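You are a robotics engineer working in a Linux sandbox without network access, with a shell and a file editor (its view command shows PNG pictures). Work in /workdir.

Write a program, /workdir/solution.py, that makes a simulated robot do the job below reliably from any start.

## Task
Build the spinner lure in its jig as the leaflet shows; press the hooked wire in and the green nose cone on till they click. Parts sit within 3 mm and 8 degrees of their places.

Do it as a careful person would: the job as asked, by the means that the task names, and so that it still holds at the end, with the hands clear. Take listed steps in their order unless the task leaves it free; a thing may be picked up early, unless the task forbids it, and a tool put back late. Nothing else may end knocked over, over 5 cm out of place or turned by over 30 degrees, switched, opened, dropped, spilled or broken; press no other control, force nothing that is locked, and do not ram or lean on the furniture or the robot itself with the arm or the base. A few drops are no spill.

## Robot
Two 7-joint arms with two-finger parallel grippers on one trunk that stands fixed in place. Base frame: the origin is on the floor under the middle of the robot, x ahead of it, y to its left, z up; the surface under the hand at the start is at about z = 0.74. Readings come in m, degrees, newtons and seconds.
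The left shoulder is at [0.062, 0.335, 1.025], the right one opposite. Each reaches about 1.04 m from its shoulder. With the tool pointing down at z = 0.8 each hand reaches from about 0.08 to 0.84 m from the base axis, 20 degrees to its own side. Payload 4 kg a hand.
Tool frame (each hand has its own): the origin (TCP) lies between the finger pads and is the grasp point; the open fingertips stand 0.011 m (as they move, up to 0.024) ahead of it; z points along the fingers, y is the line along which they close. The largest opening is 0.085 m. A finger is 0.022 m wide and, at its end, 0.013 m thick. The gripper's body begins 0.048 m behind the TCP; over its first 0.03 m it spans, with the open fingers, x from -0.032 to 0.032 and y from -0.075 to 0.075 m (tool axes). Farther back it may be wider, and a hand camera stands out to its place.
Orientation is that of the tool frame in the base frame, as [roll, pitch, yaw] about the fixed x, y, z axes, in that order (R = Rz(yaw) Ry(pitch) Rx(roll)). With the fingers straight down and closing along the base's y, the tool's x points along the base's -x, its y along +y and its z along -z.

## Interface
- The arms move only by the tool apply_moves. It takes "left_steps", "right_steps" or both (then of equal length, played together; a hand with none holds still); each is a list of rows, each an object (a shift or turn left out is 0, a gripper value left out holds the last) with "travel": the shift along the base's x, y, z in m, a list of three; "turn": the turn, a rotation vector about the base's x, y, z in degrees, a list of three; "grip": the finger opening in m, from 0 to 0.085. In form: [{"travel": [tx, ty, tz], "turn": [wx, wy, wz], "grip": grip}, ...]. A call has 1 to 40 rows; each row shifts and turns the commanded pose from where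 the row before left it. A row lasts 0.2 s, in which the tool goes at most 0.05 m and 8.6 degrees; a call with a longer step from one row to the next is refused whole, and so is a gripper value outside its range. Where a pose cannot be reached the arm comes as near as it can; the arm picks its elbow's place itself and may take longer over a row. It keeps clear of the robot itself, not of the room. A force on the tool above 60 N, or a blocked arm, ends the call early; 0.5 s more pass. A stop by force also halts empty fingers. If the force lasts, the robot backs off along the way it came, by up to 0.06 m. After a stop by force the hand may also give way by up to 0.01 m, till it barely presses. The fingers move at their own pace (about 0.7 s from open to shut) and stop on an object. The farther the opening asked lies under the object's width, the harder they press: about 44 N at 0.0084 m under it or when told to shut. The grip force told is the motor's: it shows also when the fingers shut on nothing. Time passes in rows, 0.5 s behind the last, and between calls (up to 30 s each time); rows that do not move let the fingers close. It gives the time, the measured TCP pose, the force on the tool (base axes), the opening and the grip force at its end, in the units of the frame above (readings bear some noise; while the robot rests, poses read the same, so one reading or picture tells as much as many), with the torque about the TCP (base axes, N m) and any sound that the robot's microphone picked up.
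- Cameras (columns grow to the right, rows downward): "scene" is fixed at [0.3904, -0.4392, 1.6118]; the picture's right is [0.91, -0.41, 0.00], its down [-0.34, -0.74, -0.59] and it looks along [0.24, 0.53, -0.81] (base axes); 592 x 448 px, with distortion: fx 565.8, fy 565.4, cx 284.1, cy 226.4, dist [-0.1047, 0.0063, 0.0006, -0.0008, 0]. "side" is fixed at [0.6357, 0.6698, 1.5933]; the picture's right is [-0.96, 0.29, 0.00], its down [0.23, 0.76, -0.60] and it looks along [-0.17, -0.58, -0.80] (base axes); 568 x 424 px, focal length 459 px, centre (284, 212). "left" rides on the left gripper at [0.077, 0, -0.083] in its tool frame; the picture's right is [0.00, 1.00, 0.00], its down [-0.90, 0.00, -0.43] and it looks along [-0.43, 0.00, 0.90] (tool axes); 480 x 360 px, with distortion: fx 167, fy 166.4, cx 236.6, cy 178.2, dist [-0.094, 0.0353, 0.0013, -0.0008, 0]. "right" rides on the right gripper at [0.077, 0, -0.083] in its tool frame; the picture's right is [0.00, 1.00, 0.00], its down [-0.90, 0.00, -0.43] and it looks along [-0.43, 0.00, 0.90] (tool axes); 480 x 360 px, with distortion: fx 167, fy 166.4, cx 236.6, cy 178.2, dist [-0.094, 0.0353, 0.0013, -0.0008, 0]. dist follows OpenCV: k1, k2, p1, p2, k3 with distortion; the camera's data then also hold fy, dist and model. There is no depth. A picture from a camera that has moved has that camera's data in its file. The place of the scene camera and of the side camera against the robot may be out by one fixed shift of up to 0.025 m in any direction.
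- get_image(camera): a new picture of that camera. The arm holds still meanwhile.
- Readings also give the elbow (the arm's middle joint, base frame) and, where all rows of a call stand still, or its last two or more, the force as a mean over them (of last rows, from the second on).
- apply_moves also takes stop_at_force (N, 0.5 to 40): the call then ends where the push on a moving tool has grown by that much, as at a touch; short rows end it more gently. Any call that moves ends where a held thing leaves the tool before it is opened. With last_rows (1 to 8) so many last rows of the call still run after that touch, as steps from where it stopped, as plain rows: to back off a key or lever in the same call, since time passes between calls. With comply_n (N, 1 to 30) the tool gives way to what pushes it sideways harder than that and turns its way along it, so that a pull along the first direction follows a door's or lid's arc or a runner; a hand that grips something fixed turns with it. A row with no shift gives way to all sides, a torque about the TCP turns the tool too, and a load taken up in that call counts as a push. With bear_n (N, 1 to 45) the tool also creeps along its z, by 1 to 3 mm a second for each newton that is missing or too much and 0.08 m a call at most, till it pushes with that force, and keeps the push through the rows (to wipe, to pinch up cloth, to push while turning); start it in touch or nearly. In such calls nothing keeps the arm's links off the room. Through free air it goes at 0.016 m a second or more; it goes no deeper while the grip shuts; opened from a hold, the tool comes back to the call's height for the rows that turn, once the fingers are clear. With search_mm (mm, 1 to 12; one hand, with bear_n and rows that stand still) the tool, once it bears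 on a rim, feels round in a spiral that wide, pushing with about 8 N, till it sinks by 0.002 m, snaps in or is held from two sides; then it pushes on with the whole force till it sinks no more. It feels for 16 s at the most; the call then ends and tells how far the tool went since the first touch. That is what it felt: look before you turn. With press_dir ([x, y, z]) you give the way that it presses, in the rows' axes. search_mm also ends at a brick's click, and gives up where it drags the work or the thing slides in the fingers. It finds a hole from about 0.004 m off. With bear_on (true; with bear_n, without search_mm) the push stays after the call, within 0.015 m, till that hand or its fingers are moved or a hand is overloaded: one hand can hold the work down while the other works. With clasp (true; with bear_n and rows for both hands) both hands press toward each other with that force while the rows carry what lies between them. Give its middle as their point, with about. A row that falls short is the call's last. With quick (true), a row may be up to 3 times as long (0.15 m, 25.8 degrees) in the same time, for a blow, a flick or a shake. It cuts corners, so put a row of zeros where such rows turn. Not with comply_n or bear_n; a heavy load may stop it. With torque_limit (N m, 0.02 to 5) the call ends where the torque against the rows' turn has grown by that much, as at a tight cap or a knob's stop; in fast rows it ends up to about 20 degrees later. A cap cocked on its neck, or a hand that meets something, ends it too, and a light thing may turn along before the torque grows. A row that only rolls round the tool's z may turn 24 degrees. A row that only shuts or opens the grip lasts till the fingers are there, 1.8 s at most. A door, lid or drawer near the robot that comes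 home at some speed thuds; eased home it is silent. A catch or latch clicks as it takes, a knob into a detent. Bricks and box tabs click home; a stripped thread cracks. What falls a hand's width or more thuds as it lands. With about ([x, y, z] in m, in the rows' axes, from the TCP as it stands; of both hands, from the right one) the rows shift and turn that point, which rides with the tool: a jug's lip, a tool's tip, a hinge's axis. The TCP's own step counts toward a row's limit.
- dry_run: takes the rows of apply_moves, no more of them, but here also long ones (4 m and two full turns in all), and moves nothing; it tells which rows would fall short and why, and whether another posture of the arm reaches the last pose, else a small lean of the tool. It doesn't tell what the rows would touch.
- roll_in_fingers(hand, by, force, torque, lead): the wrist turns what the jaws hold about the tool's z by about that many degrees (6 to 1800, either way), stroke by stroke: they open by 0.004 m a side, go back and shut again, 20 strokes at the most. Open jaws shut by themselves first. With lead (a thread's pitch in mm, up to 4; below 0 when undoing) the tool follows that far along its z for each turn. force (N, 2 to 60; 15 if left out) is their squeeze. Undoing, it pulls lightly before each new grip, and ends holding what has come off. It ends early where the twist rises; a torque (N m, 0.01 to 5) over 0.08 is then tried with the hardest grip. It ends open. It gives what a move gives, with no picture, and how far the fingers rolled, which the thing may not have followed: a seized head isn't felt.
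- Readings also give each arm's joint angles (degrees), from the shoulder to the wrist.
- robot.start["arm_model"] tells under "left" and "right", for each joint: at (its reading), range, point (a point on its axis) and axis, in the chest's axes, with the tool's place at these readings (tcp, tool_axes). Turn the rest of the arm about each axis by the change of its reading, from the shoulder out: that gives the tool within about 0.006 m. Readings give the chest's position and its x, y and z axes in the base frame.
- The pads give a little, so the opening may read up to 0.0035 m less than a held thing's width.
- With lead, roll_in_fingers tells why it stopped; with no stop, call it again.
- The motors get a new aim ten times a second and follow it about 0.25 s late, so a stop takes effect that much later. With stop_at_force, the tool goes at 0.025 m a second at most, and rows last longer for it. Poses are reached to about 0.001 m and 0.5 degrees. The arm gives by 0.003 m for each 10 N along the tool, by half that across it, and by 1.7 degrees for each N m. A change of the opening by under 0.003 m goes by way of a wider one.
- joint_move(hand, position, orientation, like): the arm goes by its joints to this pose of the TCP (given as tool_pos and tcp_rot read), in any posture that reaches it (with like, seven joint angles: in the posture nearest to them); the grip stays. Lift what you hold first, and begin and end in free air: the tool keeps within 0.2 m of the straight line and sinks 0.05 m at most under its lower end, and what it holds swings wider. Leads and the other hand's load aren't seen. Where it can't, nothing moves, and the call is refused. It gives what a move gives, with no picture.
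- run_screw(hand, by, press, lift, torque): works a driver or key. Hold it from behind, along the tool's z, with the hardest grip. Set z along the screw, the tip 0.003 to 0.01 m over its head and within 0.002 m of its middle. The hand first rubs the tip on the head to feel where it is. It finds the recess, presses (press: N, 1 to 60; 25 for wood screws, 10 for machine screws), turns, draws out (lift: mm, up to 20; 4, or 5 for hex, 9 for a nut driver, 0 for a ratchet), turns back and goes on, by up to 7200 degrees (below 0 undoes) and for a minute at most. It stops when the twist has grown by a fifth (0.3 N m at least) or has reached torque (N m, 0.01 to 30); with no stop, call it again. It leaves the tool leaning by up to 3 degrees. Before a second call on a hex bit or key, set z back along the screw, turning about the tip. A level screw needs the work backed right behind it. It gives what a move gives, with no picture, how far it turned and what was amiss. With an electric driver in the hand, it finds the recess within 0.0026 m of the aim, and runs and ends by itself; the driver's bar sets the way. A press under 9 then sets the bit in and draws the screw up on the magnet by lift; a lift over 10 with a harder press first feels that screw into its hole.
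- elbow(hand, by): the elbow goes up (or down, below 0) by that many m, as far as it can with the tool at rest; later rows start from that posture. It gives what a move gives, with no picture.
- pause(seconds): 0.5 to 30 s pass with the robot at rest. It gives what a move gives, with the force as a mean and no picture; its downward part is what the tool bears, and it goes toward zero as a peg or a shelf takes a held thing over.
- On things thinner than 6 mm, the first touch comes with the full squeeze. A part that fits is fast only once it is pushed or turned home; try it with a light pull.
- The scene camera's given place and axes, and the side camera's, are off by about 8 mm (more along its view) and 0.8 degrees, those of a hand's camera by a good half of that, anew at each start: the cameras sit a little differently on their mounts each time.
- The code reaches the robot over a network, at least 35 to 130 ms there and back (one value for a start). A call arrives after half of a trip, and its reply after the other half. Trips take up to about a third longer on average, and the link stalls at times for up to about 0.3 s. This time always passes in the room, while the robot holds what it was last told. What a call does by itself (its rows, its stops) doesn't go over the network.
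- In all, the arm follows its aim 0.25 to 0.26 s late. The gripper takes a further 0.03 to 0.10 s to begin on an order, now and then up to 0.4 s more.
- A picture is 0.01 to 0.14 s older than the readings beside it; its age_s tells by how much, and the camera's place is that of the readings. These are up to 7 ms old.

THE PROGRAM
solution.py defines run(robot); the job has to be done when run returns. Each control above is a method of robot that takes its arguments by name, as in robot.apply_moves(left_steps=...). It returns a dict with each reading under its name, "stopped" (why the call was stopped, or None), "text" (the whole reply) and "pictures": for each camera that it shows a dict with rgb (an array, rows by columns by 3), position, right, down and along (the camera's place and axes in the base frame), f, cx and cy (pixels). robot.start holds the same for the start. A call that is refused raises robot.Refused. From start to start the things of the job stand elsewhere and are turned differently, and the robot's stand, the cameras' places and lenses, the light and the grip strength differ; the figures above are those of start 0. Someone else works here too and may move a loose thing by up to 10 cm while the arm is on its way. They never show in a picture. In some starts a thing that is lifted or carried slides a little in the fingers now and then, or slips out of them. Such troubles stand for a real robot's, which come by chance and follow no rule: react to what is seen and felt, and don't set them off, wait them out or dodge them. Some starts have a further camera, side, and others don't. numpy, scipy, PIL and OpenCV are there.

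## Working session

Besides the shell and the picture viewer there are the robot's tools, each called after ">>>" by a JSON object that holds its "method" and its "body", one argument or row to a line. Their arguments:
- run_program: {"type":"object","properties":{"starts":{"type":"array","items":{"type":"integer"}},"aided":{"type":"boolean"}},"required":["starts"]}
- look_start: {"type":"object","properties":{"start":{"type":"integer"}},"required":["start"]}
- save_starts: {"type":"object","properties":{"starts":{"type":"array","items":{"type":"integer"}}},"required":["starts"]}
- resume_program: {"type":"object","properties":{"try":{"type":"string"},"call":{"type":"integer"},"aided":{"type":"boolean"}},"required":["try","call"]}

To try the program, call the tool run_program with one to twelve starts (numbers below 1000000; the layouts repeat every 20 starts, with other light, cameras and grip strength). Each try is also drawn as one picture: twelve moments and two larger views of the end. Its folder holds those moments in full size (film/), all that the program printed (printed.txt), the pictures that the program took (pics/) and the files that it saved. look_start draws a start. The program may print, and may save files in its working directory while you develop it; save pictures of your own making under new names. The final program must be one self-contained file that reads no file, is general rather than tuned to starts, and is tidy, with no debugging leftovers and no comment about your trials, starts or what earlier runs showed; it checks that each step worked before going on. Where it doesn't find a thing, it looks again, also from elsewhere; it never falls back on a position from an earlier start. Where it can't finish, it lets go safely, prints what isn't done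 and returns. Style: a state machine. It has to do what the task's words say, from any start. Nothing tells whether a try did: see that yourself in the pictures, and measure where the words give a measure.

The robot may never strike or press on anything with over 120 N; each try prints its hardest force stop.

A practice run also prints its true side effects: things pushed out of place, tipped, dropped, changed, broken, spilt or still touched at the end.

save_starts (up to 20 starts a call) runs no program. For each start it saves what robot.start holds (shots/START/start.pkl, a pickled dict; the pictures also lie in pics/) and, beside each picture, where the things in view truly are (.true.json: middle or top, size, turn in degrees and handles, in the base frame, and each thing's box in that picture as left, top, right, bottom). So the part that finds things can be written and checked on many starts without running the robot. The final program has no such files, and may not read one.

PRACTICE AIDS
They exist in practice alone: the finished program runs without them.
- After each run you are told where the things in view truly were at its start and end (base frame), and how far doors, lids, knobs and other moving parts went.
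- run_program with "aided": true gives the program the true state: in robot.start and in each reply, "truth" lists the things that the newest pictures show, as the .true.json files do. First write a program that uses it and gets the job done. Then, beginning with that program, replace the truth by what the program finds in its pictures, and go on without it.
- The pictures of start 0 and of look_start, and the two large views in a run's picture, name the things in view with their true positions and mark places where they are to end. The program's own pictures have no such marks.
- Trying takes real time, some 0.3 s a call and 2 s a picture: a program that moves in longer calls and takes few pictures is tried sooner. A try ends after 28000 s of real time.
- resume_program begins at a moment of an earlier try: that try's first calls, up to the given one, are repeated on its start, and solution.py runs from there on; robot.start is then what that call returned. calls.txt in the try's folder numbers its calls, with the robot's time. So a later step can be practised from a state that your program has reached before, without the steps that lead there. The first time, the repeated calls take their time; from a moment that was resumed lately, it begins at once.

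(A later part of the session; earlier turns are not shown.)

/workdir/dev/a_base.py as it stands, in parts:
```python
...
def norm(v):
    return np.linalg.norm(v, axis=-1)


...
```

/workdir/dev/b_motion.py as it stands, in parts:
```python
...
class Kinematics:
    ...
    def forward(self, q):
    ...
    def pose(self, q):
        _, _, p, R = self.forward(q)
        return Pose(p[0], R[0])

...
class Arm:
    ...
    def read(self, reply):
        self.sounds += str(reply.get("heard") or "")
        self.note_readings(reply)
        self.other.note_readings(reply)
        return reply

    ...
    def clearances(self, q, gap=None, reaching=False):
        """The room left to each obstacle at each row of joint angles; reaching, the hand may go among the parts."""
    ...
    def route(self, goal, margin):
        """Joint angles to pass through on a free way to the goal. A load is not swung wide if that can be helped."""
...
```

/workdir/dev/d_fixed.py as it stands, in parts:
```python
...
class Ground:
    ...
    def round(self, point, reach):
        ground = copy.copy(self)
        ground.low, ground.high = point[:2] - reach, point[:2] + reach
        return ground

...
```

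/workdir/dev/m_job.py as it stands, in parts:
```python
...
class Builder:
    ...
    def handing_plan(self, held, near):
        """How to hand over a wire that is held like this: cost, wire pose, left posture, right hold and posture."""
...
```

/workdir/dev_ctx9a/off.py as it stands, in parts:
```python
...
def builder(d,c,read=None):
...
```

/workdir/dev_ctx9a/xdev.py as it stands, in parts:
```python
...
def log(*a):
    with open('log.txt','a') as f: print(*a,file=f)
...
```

```bash
cd /workdir/dev; sed -n 215,478p b_motion.py; sed -n 66,76p ../runs/036_start178/log.txt | cut -c1-260
```

```text
    def hold(self, pose):
        """Note that the held thing is now at this pose."""
        self.held = self.pose.inv() @ pose

    @property
    def load(self):
        """Where the held thing is."""
        return self.pose @ self.held

    def tool_for(self, pose):
        """The tool's pose that puts the held thing at a pose."""
        return pose @ self.held.inv()

    def balls(self, q, gap=None):
        carried = [] if self.thing is None else [balls_at(self.held, self.thing.balls[::3])]
        return self.kin.balls(q, np.vstack([hand_balls(self.gap if gap is None else gap), *carried]))

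    def shape(self):
        """Balls that cover this arm where it now is, and boxes for its fingers' ends."""
        centres, radii = self.kin.balls(self.q, hand_balls(self.gap)[4:])
        middles, half = finger_boxes(self.gap)
        return (np.column_stack([centres[0] + self.pose.p - self.kin.pose(self.q).p, radii]),
                [(self.pose @ Pose(middle), half + 1.2 * MM) for middle in middles])

    def clearances(self, q, gap=None, reaching=False):
        """The room left to each obstacle at each row of joint angles; reaching, the hand may go among the parts."""
        centres, radii = self.balls(q, gap)
        others, other_radii = self.other.balls(self.other.q)
        to_arm = (norm(centres[:, :, None] - others[0]) - other_radii).min(-1) - 0.01
        posts = ([-0.02, 0], 2.0, 0.06), (self.kin.shoulder[:2], 1.0, 0.06), (self.other.kin.shoulder[:2], 1.13, 0.085)
        to_post = np.min([norm(centres[..., :2] - foot) - radius + (centres[..., 2] > top)
                          for foot, top, radius in posts], 0)
        to_room = self.room.distances(centres, ("parts",) if reaching else ())
        return (np.stack([to_arm, to_post, *to_room], 1) - radii)[..., 4 * reaching:].min(-1)

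    def clearance(self, q, gap=None, reaching=False):
        return self.clearances(q, gap, reaching).min()

    def posture(self, pose, margin=0.008, near=None, gap=None):
        """The easiest free posture for a pose, and its cost; (None, inf) where there is none."""
        options, costs = self.kin.postures(pose)
        if near is not None and len(options):
            costs = costs + norm(options - near) / 120
        for i in np.argsort(costs)[:12]:
            q = self.kin.refined(options[i], pose)
            if q is not None and self.clearance(q, gap) > margin:
                return q, costs[i]
        return None, np.inf

    def is_free(self, way, goal, margin, widest=np.inf):
        """Whether a piece of the way to a goal keeps a margin to all things, and within a width of the straight line.

        Near the way's ends the margin is no more than the room that there is.
        """
        legs = [np.linspace(a, b, 3 + int(np.abs(b - a).max() / 2)) for a, b in zip(way, way[1:])]
        q = np.vstack([self.q, goal, *legs])
        tcp = self.kin.forward(q)[2]
        if norm((tcp[:, None] - np.linspace(tcp[0], tcp[1], 20))[..., :2]).min(1).max() > widest:
            return False
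        free, needed = self.clearances(q), margin
        for end in (0, 1):
            far = norm(tcp - tcp[end])[:, None]
            needed = np.minimum(needed, free[end] + 0.1 * far + np.clip(-free[end], 0, 0.5 * far) - 0.003)
        return bool(np.all(free > needed))

    def detours(self, goal):
        """Lists of joint angles to pass through on the way to a goal, the plainest first."""
        start, end = self.kin.pose(self.q).p, self.kin.pose(goal).p

        def via(share, rise, back):
            q, place = self.q + share * (goal - self.q), start + share * (end - start)
            axes, inward = self.kin.pose(q).R, unit((self.kin.shoulder - place) * [1, 1, 0]) * (self.thing is None)
            return self.kin.refined(q, Pose(place + rise * (UP + 0.4 * inward) - back * axes[:, 2], axes))

        yield []
        for room in (0, 0.04, 0.08, 0.14, 0.22):
            for shares in ([0.5], [0], [1], [0, 1], [0.25, 0.5, 0.75], [0, 0.25, 0.5, 0.75, 1]):
                for back in (0, room):
                    stops = [via(share, room - back, back) for share in shares]
                    if all(q is not None for q in stops):
                        yield stops

    def explore(self, goal, margin):
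        """Grow trees of free joint moves from here and from the goal. Gives the way by which they meet, or None."""
        random, trees = np.random.default_rng(0), ([[self.q]], [[goal]])
        for step in range(1500):
            tree, other = trees[step % 2], trees[1 - step % 2]
            way = tree[random.integers(len(tree))]
            q = np.clip(way[-1] + random.normal(0, random.choice([4, 10, 25]), 7), self.kin.low + 8, self.kin.high - 8)
            if self.clearance(q) > 0 and self.is_free([way[-1], q], goal, margin):
                tree.append([*way, q])
                rest = min(other, key=lambda rest: norm(rest[-1] - q))
                if self.is_free([q, rest[-1]], goal, margin):
                    return [*way, q, *rest[::-1]][::-1 if step % 2 else 1]
        return None

    def route(self, goal, margin):
        """Joint angles to pass through on a free way to the goal. A load is not swung wide if that can be helped."""
        for widest in (np.inf,) if self.thing is None else (0.05, np.inf):
            for stops in self.detours(goal):
                if self.is_free([self.q, *stops, goal], goal, margin, widest):
                    return [*stops, goal]
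        for margin in (margin, 0.01):
            way, stops = self.explore(goal, margin), []
            while way and len(way) > 1:
                skip = next((i for i in range(len(way) - 1, 1, -1) if self.is_free([way[0], way[i]], goal, margin)), 1)
                way = way[skip:]
                stops.append(way[0])
            if stops:
                return stops
        raise NoWay(f"the {self.side} arm has no free way")

    def go(self, pose, q=None, margin=0.025):
        """Go to a pose by the joints, along a way that is free."""
        if q is None:
            q, _ = self.posture(pose, near=self.q)
        if q is None:
            raise NoWay(f"the {self.side} arm does not reach {np.round(pose.p, 3)}")
        stops = self.route(q, margin)
        for stop in stops:
            self.joint_leg(stop, pose if stop is stops[-1] else self.kin.pose(stop))

    def carry(self, pose, q):
        """Take a small load to a pose, keeping it low over the table for the level part of the way."""
        goal = (pose @ self.held).p
        way = (self.load.p - goal) * [1, 1, 0]
        if norm(way) > 0.15:
            low = pose.moved(0.11 * unit(way) + (self.room.table_z + 0.08 - goal[2]) * UP)
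            low_q = self.kin.refined(q, low)
            if low_q is not None and self.clearance(low_q) > 0.012:
                with contextlib.suppress(NoWay):
                    self.go(low, low_q, 0.012)
        self.go(pose, q)

    def go_cheapest(self, options, margin, suits=lambda q, pose: True):
        """Go to the cheapest of some poses, each given with a cost. Gives that pose, or None if there is no way."""
        ranked, blocked = [], 0
        for cost, pose in options:
            postures, costs = self.kin.postures(pose)
            if len(costs):
                ranked.append((cost + (costs + norm(postures - self.q) / 120).min(), pose))
        for _, pose in sorted(ranked, key=lambda option: option[0])[:150]:
            q, _ = self.posture(pose, margin, self.q)
            if q is not None and suits(q, pose) and blocked < 6:
                try:
                    self.go(pose, q)
                    return pose
                except NoWay:
                    blocked += 1
        return None

    def joint_leg(self, q, pose, depth=0):
        """One joint move, halved where the tool would stray far from a straight line."""
        tcp = self.kin.forward(self.q + np.linspace(0, 1, 9)[:, None] * (q - self.q))[2]
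        strays = norm(tcp - np.linspace(tcp[0], tcp[-1], 9)).max() > 0.15
        sinks = tcp[:, 2].min() < min(tcp[0, 2], tcp[-1, 2]) - 0.035
        if depth >= 3 or not (strays or sinks):
            try:
                reply = self.read(self.robot.joint_move(
                    hand=self.side, position=pose.p.tolist(), like=q.tolist(),
                    orientation=Rotation.from_matrix(pose.R).as_euler("xyz", degrees=True).tolist()))
                self.aim = self.pose if reply["stopped"] else pose
                if norm(self.pose.p - pose.p) > 0.01:
                    raise Trouble(f"the {self.side} arm was stopped: {reply['stopped']}")
                return
            except self.robot.Refused as refusal:
                if depth >= 3:
                    raise Trouble(f"the {self.side} arm's move was refused: {refusal}")
        middle = (self.q + q) / 2
        self.joint_leg(middle, self.kin.pose(middle), depth + 1)
        self.joint_leg(q, pose, depth + 1)

    def rows(self, rows, **options):
        try:
            return self.read(self.robot.apply_moves(**{self.side + "_steps": rows}, **options))
        except self.robot.Refused as refusal:
            raise Trouble(f"the {self.side} arm's move was refused: {refusal}")

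    def line(self, pose, step=0.03, **options):
        """Go straight to a pose. Tells whether the move was stopped on the way."""
        shift, rotation = pose.p - self.aim.p, turn_between(self.aim.R, pose.R)
        count = int(min(40, max(1, np.ceil(norm(shift) / step), np.ceil(norm(rotation) / 6))))
        reply = self.rows([{"travel": (shift / count).tolist(), "turn": (rotation / count).tolist()}] * count,
                          **options)
        arrived = not reply["stopped"] and norm(self.pose.p - pose.p) < 0.012
        self.aim = pose if arrived else self.pose
        return not arrived

    def shift(self, by, step=0.03, **options):
        return self.line(self.aim.moved(by), step, **options)

    def creep(self, pose, step, forces=(3.5, 5)):
        """Go straight to a pose, pushing with no more than each force in turn. Tells whether the tool got there."""
        return any(not self.line(pose, step, stop_at_force=force) for force in forces)

    def settle(self, pose, within=0.4 * MM, tries=4):
        """Correct the aim till the tool is measured to be at a pose."""
        for _ in range(tries):
            rotation = turn_between(self.pose.R, pose.R)
            if norm(pose.p - self.pose.p) < within and norm(rotation) < 0.6:
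                return
            self.line(self.aim.nudged([*(pose.p - self.pose.p), *np.radians(rotation) * (norm(rotation) > 0.3)]))

    def feel_down(self):
        """Bear down lightly, feel round till the load sinks, follow it down, and take the push off again."""
        self.rows([{}], bear_n=4, search_mm=3, press_dir=[0, 0, -1])
        self.aim = self.pose
        self.shift(0.0003 * max(self.force[2], 0) * UP)

    def grip(self, opening):
        self.rows([{"grip": float(np.clip(opening, 0, WIDEST))}])

    def take(self, thing, pose, narrowest, widest):
        """Shut the fingers on a thing at this pose, whose width in the grip should lie between two bounds."""
        self.grip(0)
        self.thing, self.held = thing, thing.gripped(self.pose.inv() @ pose, self.gap)
        self.width, self.dropped = max(self.gap, narrowest), False
        if not max(narrowest - 0.002, 0.5 * narrowest - 0.0007) < self.gap < widest + 0.002:
            raise Trouble(f"the {self.side} hand has no proper hold of the {thing.name}")

    def has_hold(self):
        return self.thing is not None and not self.dropped and self.gap > 0.6 * self.width - 0.0008

    def check_hold(self):
        if not self.has_hold():
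            raise Trouble(f"the {self.thing.name} has left the {self.side} hand")

    def release(self, opening):
        self.grip(opening)
        self.thing = None

    def rise(self):
        """Go straight up till the hand is well clear of the room."""
        for _ in range(5):
            centres, radii = self.balls(self.q)
            if (self.room.distance(centres) - radii).min() > 0.015 or self.shift(0.03 * UP, stop_at_force=6):
                return

    def look(self):
        view = View(self.robot.get_image(camera=self.side)["pictures"][self.side], self)
        if self.open_view is None:
            self.open_view = view
        return view

    def look_at(self, points, distances, headings, slants, rises=(5, 18, -8)):
        """A list with a picture of some points, empty where the arm can take none.

        The camera looks toward a heading, a slant off straight down, and has the first point
        a rise above the picture's middle. What is listed first is preferred.
        """
        if self.gap < WIDEST - 0.004:
            self.grip(WIDEST)
        points, hand, options = np.atleast_2d(points), hand_balls(WIDEST), []
        for ranked in itertools.product(*map(enumerate, (distances, headings, slants, rises))):
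            ranks, (distance, heading, slant, rise) = zip(*ranked)
            axes = leaning(heading, slant + LENS_DIP - rise)
            eye = points[0] + distance * bearing(heading + 180, slant)
            tool = Pose(eye - axes @ self.lens.p, axes)
            free = (self.room.distance(tool.out(hand[:, :3])) - hand[:, 3]).min()
            if free > 0.01 and self.open_view.from_tool(tool).sees(points, 8).all():
                cost = np.dot(ranks, [1, 0.5 * (headings is not ALL_ROUND), 0.8, 0.2])
                options.append((cost + 4 * self.room.hides(eye, points[0]), tool))
        return [self.look()] if self.go_cheapest(options, 0.01) else []
  shaft 3 [ 0.2 -0.3 -0. ] dir 0.1 tilt 0.0 roll 0
  load(3) [ 0.5 -0.3 -0.7] tilt 0/179 moved [ 0.1 -0.4  0.3] [ 0.  0. -0.] gap 17.8
    felt [ 515.1 -300.   885.2] [1.6 0.5 0.1] ('stopped in row 1 (left hand): it sank and bears again, or is held from two sides; the commanded pose is now th', None)
  shaft 3 [ 0.6 -0.4 -0. ] dir 0.1 tilt 0.0 roll 0
  load(3) [ 0.1  0.7 -0.5] tilt 0/179 moved [-0.1  0.  -1. ] [ 0.  0. -0.] gap 17.1
    felt [ 515.  -299.2  885.2] [ 2.8 -1.9 -0.1] ('stopped in row 1 (left hand): it sank and bears again, or is held from two sides; the commanded pose is now th', None)
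slide_down:red bead c272 p50 t472 cpu30
check:red bead c275 p50 t475 cpu30
  seated [-0.5 -0.4 -0.1] tilt 0/180 False [-0.  -0.8  0.5]
  TRUE [0.515, -0.299, 0.886] 162.0 180 jig [0.514, -0.312] -94.0
next_thing:red bead c277 p52 t475 cpu30
```

```bash
cd /workdir/dev; cat a_base.py; sed -n 1,215p b_motion.py; sed -n '/^insert/,/^search/p' ../runs/036_start156/log.txt | cut -c1-200 | head -30
```

```text
"""Builds the spinner lure in its jig: hooked wire, skirt, body, red bead, propeller, yellow bead, nose cone.

Everything is found with the two hand cameras. The left hand picks each thing up. It hands the wire to the
right hand, which presses it into the jig, and it threads the parts on while the right camera watches.
Builder, at the end of the file, is the state machine; what comes before it is geometry, motion planning,
the fitting of shapes to pictures, and grasps. Lengths are in metres and angles in degrees.
"""
import contextlib
import copy
import itertools

import cv2
import numpy as np
from scipy import ndimage
from scipy.optimize import least_squares
from scipy.spatial.transform import Rotation

MM = 0.001
EX, EY, UP = np.eye(3)


class Trouble(Exception):
    """A step did not work; the state machine decides how to go on."""


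class NoWay(Trouble):
    """An arm has no free way to a pose, and has not moved."""


# ------------------------------------------------------------------ geometry

def unit(v):
    v = np.asarray(v, float)
    return v / np.maximum(np.linalg.norm(v, axis=-1, keepdims=True), 1e-12)


def norm(v):
    return np.linalg.norm(v, axis=-1)


def turn(axis, degrees):
    return Rotation.from_rotvec(unit(axis) * np.radians(degrees)).as_matrix()


def rotvec(v):
    return cv2.Rodrigues(np.asarray(v, float))[0]


def turn_between(start, end):
    """The rotation vector, in degrees, that takes one orientation to another."""
    return Rotation.from_matrix(end @ start.T).as_rotvec(degrees=True)


def angle(a, b):
    return np.degrees(np.arccos(np.clip(np.sum(unit(a) * unit(b), -1), -1, 1)))


def swing(a, b):
    """The smallest rotation that takes direction a to direction b."""
    axis = np.cross(a, b)
    return turn(axis if norm(axis) > 1e-9 else across(a), angle(a, b))


def across(v):
    """Some direction at right angles to v."""
    return unit(np.cross(v, EX if abs(unit(v)[0]) < 0.8 else EY))


def level(heading):
    """The level direction at a heading, counted from x toward y."""
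    return np.array([np.cos(np.radians(heading)), np.sin(np.radians(heading)), 0.0])


def bearing(heading, slant):
    """The direction that leans from straight up toward a heading."""
    return level(heading) * np.sin(np.radians(slant)) + UP * np.cos(np.radians(slant))


def heading_of(v):
    return np.degrees(np.arctan2(v[1], v[0]))


def frame(z, x):
    """Axes with this z, and with x as near as may be to the one given."""
    z = unit(z)
    y = unit(np.cross(z, x))
    return np.column_stack([np.cross(y, z), y, z])


def leaning(heading, tilt):
    """Tool axes with the fingers leaning toward a heading and the camera on that side."""
    return turn(UP, heading) @ turn(EY, -tilt) @ np.diag([1.0, -1.0, -1.0])


class Pose:
    """A place p and axes R. out() takes points out of its frame, and into() into it."""

    def __init__(self, p, R=None):
        self.p = np.array(p, float)
        self.R = np.eye(3) if R is None else np.array(R, float)

    def __matmul__(self, other):
        return Pose(self.out(other.p), self.R @ other.R)

    def inv(self):
        return Pose(-self.p @ self.R, self.R.T)

    def out(self, points):
        return np.asarray(points) @ self.R.T + self.p

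    def into(self, points):
        return (np.asarray(points) - self.p) @ self.R

    def moved(self, shift):
        return Pose(self.p + shift, self.R)

    def nudged(self, step):
        """Shifted and turned about its own origin, both along the outer axes."""
        return Pose(self.p + step[:3], rotvec(step[3:6]) @ self.R)

    @property
    def x(self):
        return self.R[:, 0]

    @property
    def y(self):
        return self.R[:, 1]

    @property
    def z(self):
        return self.R[:, 2]


# ---------------------------------------------------------------- kinematics

WIDEST, ALL_ROUND = 0.085, range(-180, 180, 20)
LENS, LENS_DIP = Pose([0.077, 0, -0.083], frame([-0.43, 0, 0.903], EY)), 25.5
HAND_BALLS = np.array(
    [[0, y, -0.05, 0.027] for y in (-0.05, 0.05)]
    + [[0, y, -0.072, 0.036] for y in (-0.02, 0.02)]
    + [[0, 0, z, 0.047] for z in (-0.11, -0.15, -0.19, -0.23, -0.27)]
    + [[0.079, 0, -0.092, 0.024], [0.055, 0, -0.115, 0.018], [-0.058, 0, -0.10, 0.025]]
    + [[0.058, y, -0.165, 0.028] for y in (-0.028, 0.028)])


def tip_reach(gap):
    """How far the fingertips stand ahead of the TCP at an opening."""
    return np.interp(gap, [0, 0.02, 0.04, 0.06, 0.085], [0.024, 0.0235, 0.022, 0.0185, 0.011])


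def hand_balls(gap):
    """Balls (x, y, z, radius) in the tool frame that cover the hand, the first four its fingers' ends."""
    fingers = [[0, side * (gap / 2 + out), tip_reach(gap) - back, radius]
               for back, out, radius in ((0.009, 0.005, 0.012), (0.027, 0.006, 0.013), (0.052, 0.012, 0.018))
               for side in (-1, 1)]
    return np.vstack([fingers, HAND_BALLS])


def finger_boxes(gap):
    """The middles of both fingers' ends in the tool frame, and their half size."""
    return (np.array([[0, side * (gap / 2 + 0.0065), tip_reach(gap) - 0.02] for side in (-1, 1)]),
            np.array([0.011, 0.0065, 0.02]))


def spin(axis, angles):
    """Rotations by many angles (radians) about one axis."""
    k = np.cross(np.eye(3), axis)
    angles = np.asarray(angles)[..., None, None]
    return np.eye(3) + np.sin(angles) * k + (1 - np.cos(angles)) * (k @ k)


def zyz(R, sign):
    """The angles (radians) about z, y and z that make up rotations, the middle one with this sign."""
    return (np.arctan2(sign * R[..., 1, 2], sign * R[..., 0, 2]),
            sign * np.arccos(np.clip(R[..., 2, 2], -1, 1)),
            np.arctan2(sign * R[..., 2, 1], -sign * R[..., 2, 0]))


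class Kinematics:
    """One arm: where its links are at given joint angles, and which angles reach a pose."""

    def __init__(self, model, chest):
        self.at = np.array(model["at"])
        self.low, self.high = np.array(model["range"]).T
        self.points = chest.out(model["point"])
        self.axes = unit(np.array(model["axis"]) @ chest.R.T)
        x, _, z = np.array(model["tool_axes"])
        self.tool = chest @ Pose(model["tcp"], frame(z, x))
        points, axes, tcp, R = (a[0] for a in self.forward(np.zeros(7)))
        self.signs = np.sign([a[2] if i % 2 == 0 else a[1] for i, a in enumerate(axes)])
        self.shoulder = np.array([*points[0, :2], points[1, 2]])
        self.upper, self.fore, self.hand = np.diff([*points[[1, 3, 5], 2], tcp[2]])
        self.upright = R

    def forward(self, q):
        q = np.atleast_2d(q)
        R, p = np.tile(np.eye(3), (len(q), 1, 1)), np.zeros((len(q), 3))
        points, axes = [], []
        for point, axis, change in zip(self.points, self.axes, np.radians(q - self.at).T):
            points.append(R @ point + p)
            axes.append(R @ axis)
            R = R @ spin(axis, change)
            p = points[-1] - R @ point
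        return np.stack(points, 1), np.stack(axes, 1), R @ self.tool.p + p, R @ self.tool.R

    def pose(self, q):
        _, _, p, R = self.forward(q)
        return Pose(p[0], R[0])

    def balls(self, q, carried):
        """Balls that cover the arm and what it carries, for each row of joint angles."""
        points, _, p, R = self.forward(q)
        links = [points[:, a] + t * (points[:, a + 2] - points[:, a])
                 for a in (1, 3) for t in (0.2, 0.4, 0.6, 0.8, 1.0)]
        centres = np.concatenate([p[:, None] + carried[:, :3] @ R.transpose(0, 2, 1), np.stack(links, 1)], 1)
        return centres, np.r_[carried[:, 3], np.full(len(links), 0.06)]

    def postures(self, pose):
        """Joint angles that about reach a pose, with a cost for each, the easiest first."""
        reach = pose.p - self.hand * pose.z - self.shoulder
        length = norm(reach)
        bend = (length ** 2 - self.upper ** 2 - self.fore ** 2) / (2 * self.upper * self.fore)
        if not -0.75 < bend < 0.92:
            return np.zeros((0, 7)), np.zeros(0)
        bend = np.arccos(bend)
        swivel = np.arange(-80.0, 81.0, 8.0)
        along = (self.upper ** 2 - self.fore ** 2 + length ** 2) / (2 * length)
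        raised = spin(unit(reach), np.radians(swivel)) @ frame(reach, UP)[:, 0]
        elbow = along * unit(reach) + np.sqrt(self.upper ** 2 - along ** 2) * raised
        hinge = unit(np.cross(elbow, reach))
        upper = np.stack([np.cross(hinge, unit(elbow)), hinge, unit(elbow)], -1)
        wrist = (upper @ spin(EY, bend)).transpose(0, 2, 1) @ pose.R @ self.upright.T
        q = np.vstack([np.stack([*zyz(upper, 1), np.full(len(swivel), bend), *zyz(wrist, sign)], -1)
                       for sign in (1, -1)])
        q = np.degrees(q) * self.signs
        margin = np.minimum(q - self.low, self.high - q)
        outward = -20 * np.sign(self.shoulder[1])
        cost = (np.sum(np.clip(1 - margin / 35, 0, None) ** 2, 1) * 3
                + 3 * np.clip(1 - np.abs(q[:, 5]) / 35, 0, None) ** 2
                + 2 * np.clip(1 - np.abs(q[:, 1]) / 20, 0, None) ** 2
                + ((np.tile(swivel, 2) - outward) / 60) ** 2)
        order = [i for i in np.argsort(cost) if margin[i].min() > 7]
        return q[order], cost[order]

    def refined(self, q, pose):
        """The joint angles near q that reach the pose exactly, or None."""
        q = np.array(q, float)
        for _ in range(12):
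            points, axes, p, R = (a[0] for a in self.forward(q))
            error = np.r_[pose.p - p, 0.3 * np.radians(turn_between(R, pose.R))]
            if norm(error) < 0.3 * MM:
                return q if np.all((q > self.low + 3) & (q < self.high - 3)) else None
            J = np.vstack([np.cross(axes, p - points).T, 0.3 * axes.T])
            q += np.degrees(J.T @ np.linalg.solve(J @ J.T + 1e-4 * np.eye(6), error))
        return None


# ------------------------------------------------------------------ obstacles

def box_distance(local, half):
    over = np.abs(local) - half
    return norm(np.maximum(over, 0)) + np.minimum(over.max(-1), 0)


def behind_box(eye, points, pose, half):
    """Which points a box hides from an eye."""
    start, way = pose.into(eye), (points - eye) @ pose.R + 1e-9
    ends = (-half - start) / way, (half - start) / way
    return np.maximum(np.minimum(*ends).max(-1), 0) < np.minimum(np.maximum(*ends).min(-1), 1)


def balls_at(pose, balls):
    return np.column_stack([pose.out(balls[:, :3]), balls[:, 3]])


class Room:
    """What the arms have to keep clear of: the table, and boxes that stand on it."""

    def __init__(self, table_z):
        self.table_z = table_z
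        self.boxes, self.screens = {}, {}

    def put(self, name, pose, size):
        self.boxes[name] = (pose, np.asarray(size) / 2)

    def distances(self, points, skip=()):
        """How far points are from the table and from each box."""
        return [points[..., 2] - self.table_z] + [box_distance(pose.into(points), half)
                                                  for name, (pose, half) in self.boxes.items() if name not in skip]

    def distance(self, points, skip=()):
        return np.min(self.distances(points, skip), 0)

    def near(self, point, within):
        """The room with no more than its solid things near a point."""
        room = copy.copy(self)
        room.boxes = {name: (pose, half) for name, (pose, half) in self.boxes.items()
                      if name != "parts" and box_distance(pose.into(point), half) < within}
        return room

    def hides(self, eye, point):
        """Whether a point lies behind the jig or the board's wooden block."""
        return any(behind_box(eye, point, pose, half) and box_distance(pose.into(point), half) > 0
                   for name, (pose, half) in self.boxes.items() if name in ("plate", "block", "holder"))

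    def put_screens(self, poses, size):
        """Replace the boxes that also block the cameras' view."""
        solids = {name: box for name, box in self.boxes.items() if name not in self.screens}
        self.screens = {f"screen {number}": (pose, size / 2) for number, pose in enumerate(poses)}
        self.boxes = solids | self.screens


# --------------------------------------------------------------------- motion

class Arm:
    """One arm with its gripper: planned moves, straight moves and the latest readings."""

    def __init__(self, robot, side, room):
        start = robot.start
        self.robot, self.side, self.room, self.other = robot, side, room, None
        chest = Pose(start["chest position"], np.array(start["chest axes"]).T)
        self.kin = Kinematics(start["arm_model"][side], chest)
        self.thing, self.held, self.width, self.dropped = None, None, 0, False
        self.lens, self.open_view, self.sounds = LENS, None, ""
        self.note_readings(start)
        self.aim = self.pose

    def note_readings(self, reply):
        side, stop = self.side, str(reply.get("stopped"))
        self.dropped |= f"({side} hand)" in stop and "left the tool" in stop
        self.pose = Pose(reply[side + "_tool_pos"],
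                         Rotation.from_euler("xyz", reply[side + "_tcp_rot"], degrees=True).as_matrix())
        self.q = np.array(reply[side + "_joint angles"])
        self.gap = reply[side + "_finger_gap"]
        self.force = np.array(reply[side + "_wrist_force"])

    def read(self, reply):
        self.sounds += str(reply.get("heard") or "")
        self.note_readings(reply)
        self.other.note_readings(reply)
        return reply

    def imagined(self, q, gap):
        """This arm, with empty fingers, at other joint angles."""
        arm = copy.copy(self)
        arm.q, arm.gap, arm.thing = q, gap, None
        return arm

insert:hooked wire c90 p26 t234 cpu22
    REFUSED joint_move left it found no way there; nothing moved
    REFUSED joint_move left it found no way there; nothing moved
    REFUSED joint_move left it found no way there; nothing moved
  !! the left arm's move was refused: it found no way there; nothing moved
recover:hooked wire c103 p27 t258 cpu24
  laid [-16.5  12.7  39.6] dir -104.6 tilt -24.1 roll -70 lean 70
locate:hooked wire c113 p27 t290 cpu25
  at [-16.5  12.7  39.6] dir -104.6 tilt -24.1 roll -70 search
search:hooked wire c117 p29 t303 cpu26
insert:hooked wire c168 p38 t385 cpu30
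  load(3) [-0.2 -0.4 -0.5] dir 0.8 tilt 0.1 roll 0 moved [-0.3 -0.1 -1. ] [0. 0. 2.] gap 2.6
  jig(2) [ 0.3 -0.2  0. ] 0.1
    r  snap short 2.0 F [-0.4 -0.5  5.8] load [ 360.2 -201.8  816. ] 
  pressed True [ 360.1 -201.9  816.1] 17.4
  TRUE [0.36, -0.213, 0.843] -90.0 0 jig [0.36, -0.215] -90.0
next_thing:hooked wire c200 p41 t444 cpu32
locate:orange skirt c201 p41 t456 cpu32
  at [-0.2  0.5  0. ] tilt 0/0 pick
pick:orange skirt c207 p43 t474 cpu33
  grasp l cost 0.0 open 42/26 head 165 tilt 38 [-3.6 -0.  14.6]
  gap 25.6 [ 0.1 -0.5 -0.4]
thread:orange skirt c219 p44 t488 cpu34
  shaft 3 [ 0.3 -0.3  0. ] dir 0.1 tilt 0.0 roll -0
  load(3) [-0.7  0.4  0.2] tilt 0/0 moved [-0.7  0.3 -0.4] [0. 0. 0.] gap 25.1
    felt [ 359.7 -202.2  879.7] [-0.4  0.5  0.3] ('', None)
slide_down:orange skirt c243 p47 t524 cpu34
check:orange skirt c247 p47 t530 cpu34
  seated [-0.2  0.  -1.2] tilt 0/0 False [-0.4 -0.4 -1.2]
  TRUE [0.36, -0.202, 0.837] -13.0 0 jig [0.36, -0.215] -90.0
```

```bash
cd /workdir/runs; sed -n 96,108p 036_start156/calls.txt | cut -c1-330; grep -c REFUSED 03[2-6]*/log.txt | grep -v ":0" | tr '\n' ' '; grep -B1 -h REFUSED 03[2-6]*/log.txt | grep "^[a-z]" | cut -d' ' -f1 | sort | uniq -c; grep -n "joint_move" -B3 -A12 ../dev/xdev.py | head -60
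```

```text
96 240.6 s apply_moves
97 241.7 s apply_moves
98 244.8 s joint_move
99 248.9 s joint_move
100 248.9 s get_image
101 254.4 s joint_move
102 256.4 s joint_move
103 257.8 s joint_move
104 259.6 s apply_moves
105 264.0 s joint_move
106 268.5 s joint_move
107 273.9 s joint_move
108 276.0 s apply_moves
032_start107/log.txt:1 032_start114/log.txt:1 032_start117/log.txt:4 032_start120/log.txt:1 032_start123/log.txt:3 032_start97/log.txt:1 033_start128/log.txt:5 033_start137/log.txt:3 033_start138/log.txt:2 033_start157/log.txt:3 034_start134/log.txt:2 034_start158/log.txt:2 034_start177/log.txt:3 035_start142/log.txt:1 035_start143/log.txt:3 035_start144/log.txt:3 035_start148/log.txt:1 035_start151/log.txt:1 036_start154/log.txt:1 036_start156/log.txt:3 036_start161/log.txt:4 036_start163/log.txt:3 036_start178/log.txt:2      17 hand_over:hooked
      4 insert:hooked
      1 thread:brass
      2 thread:nose
```

```bash
cd /workdir/dev; cat > /tmp/t.py <<'EOF'
exec(open('/workdir/dev/off.py').read())
np.set_printoptions(suppress=True,linewidth=200)
for d,c in (('036_start163',49),('036_start178',46),('036_start154',44),('035_start143',None),('035_start144',None)):
    if c is None:
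        c=int([l for l in open('/workdir/runs/%s/log.txt'%d) if l.startswith('hand_over')][0].split(' c')[1].split()[0])
    b,T=builder(d,c)
    L=b.left
    _, offer, left_q, hold, right_q = b.handing_plan(L.held, L.q)
    print(d,'from',L.q.round(),L.pose.p.round(3)); 
    st=L.route(left_q,.025)
    q0=L.q
    for s in st:
        Q=q0+np.linspace(0,1,9)[:,None]*(s-q0); tcp=L.kin.forward(Q)[2]
        print('   to',s.round(),L.kin.pose(s).p.round(3),'stray %.3f'%norm(tcp-np.linspace(tcp[0],tcp[-1],9)).max(),'minz %.3f'%tcp[:,2].min(),'clear',L.clearances(Q).min(0).round(2)[:2]); q0=s
print(L.kin.low,L.kin.high)
EOF
python3 /tmp/t.py; sed -n 47,58p ../runs/036_start163/calls.txt
```

```text
036_start163 from [ 32.  68. -24.  33.  23.  81.  46.] [ 0.61  -0.096  0.825]
   to [ 34.  67. -24.  22.  22.  93.  49.] [ 0.611 -0.096  0.906] stray 0.002 minz 0.826 clear [0.31 0.21]
   to [ 37.  39.   3.  74. 146. -53.  72.] [ 0.51  -0.149  0.959] stray 0.352 minz 0.906 clear [0.22 0.2 ]
   to [ 36.  45.   0.  80. 143. -43.  79.] [ 0.51  -0.149  0.879] stray 0.002 minz 0.879 clear [0.22 0.2 ]
036_start178 from [  7.  57. -27.  62.  25.  67.  74.] [0.65  0.132 0.826]
   to [  7.  54. -28.  59.  24.  71.  75.] [0.65  0.131 0.865] stray 0.000 minz 0.825 clear [0.56 0.24]
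   to [ 34.  45.  -9.  72. 147. -43.  71.] [ 0.511 -0.217  0.936] stray 0.292 minz 0.865 clear [0.24 0.2 ]
   to [ 33.  48. -11.  74. 146. -39.  75.] [ 0.511 -0.217  0.896] stray 0.000 minz 0.896 clear [0.24 0.2 ]
036_start154 from [ 18.  33. -47. 125.  40.  38.  77.] [0.261 0.069 0.826]
   to [ 21.  19. -40. 132.  61.  16.  73.] [0.299 0.01  0.884] stray 0.013 minz 0.827 clear [0.33 0.13]
   to [  4.  33. -59. 133. 126.  22.  42.] [ 0.336 -0.05   0.901] stray 0.020 minz 0.878 clear [0.31 0.13]
   to [ 15.  30. -35. 119.  93.  -7. 106.] [ 0.373 -0.11   0.918] stray 0.026 minz 0.889 clear [0.29 0.16]
   to [ 44.  36.   0.  94. 140. -34.  76.] [ 0.411 -0.17   0.896] stray 0.028 minz 0.896 clear [0.22 0.18]
035_start143 from [ 32.  68. -22.  34.  21.  80.  47.] [ 0.61  -0.094  0.826]
   to [ 73.  13.  38. 114. 162. -36.  72.] [0.397 0.025 0.969] stray 0.335 minz 0.827 clear [0.24 0.12]
   to [ 35.  44.  -0.  80. 143. -43.  79.] [ 0.511 -0.148  0.88 ] stray 0.008 minz 0.880 clear [0.26 0.13]
035_start144 from [ -23.   49.  -44.   90. -142.  -57.   -7.] [0.567 0.31  0.826]
   to [ -24.   46.  -46.   88. -144.  -62.   -5.] [0.567 0.31  0.865] stray 0.001 minz 0.825 clear [0.59 0.26]
   to [ 14.  32. -13. 117. 101. -38. -45.] [ 0.41  -0.049  0.911] stray 0.391 minz 0.865 clear [0.22 0.23]
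   to [ 13.  38. -13. 119.  93. -36. -34.] [ 0.41  -0.049  0.871] stray 0.001 minz 0.871 clear [0.22 0.23]
[-175. -126. -175.    2. -175. -117. -175.] [175. 126. 175. 145. 175. 117. 175.]
47 97.0 s apply_moves
48 98.2 s apply_moves
49 99.3 s apply_moves
50 101.3 s joint_move
51 104.3 s joint_move
52 107.4 s joint_move
53 109.2 s joint_move
54 111.0 s joint_move
55 113.8 s joint_move
56 115.0 s joint_move
57 116.2 s apply_moves
58 121.0 s joint_move
```

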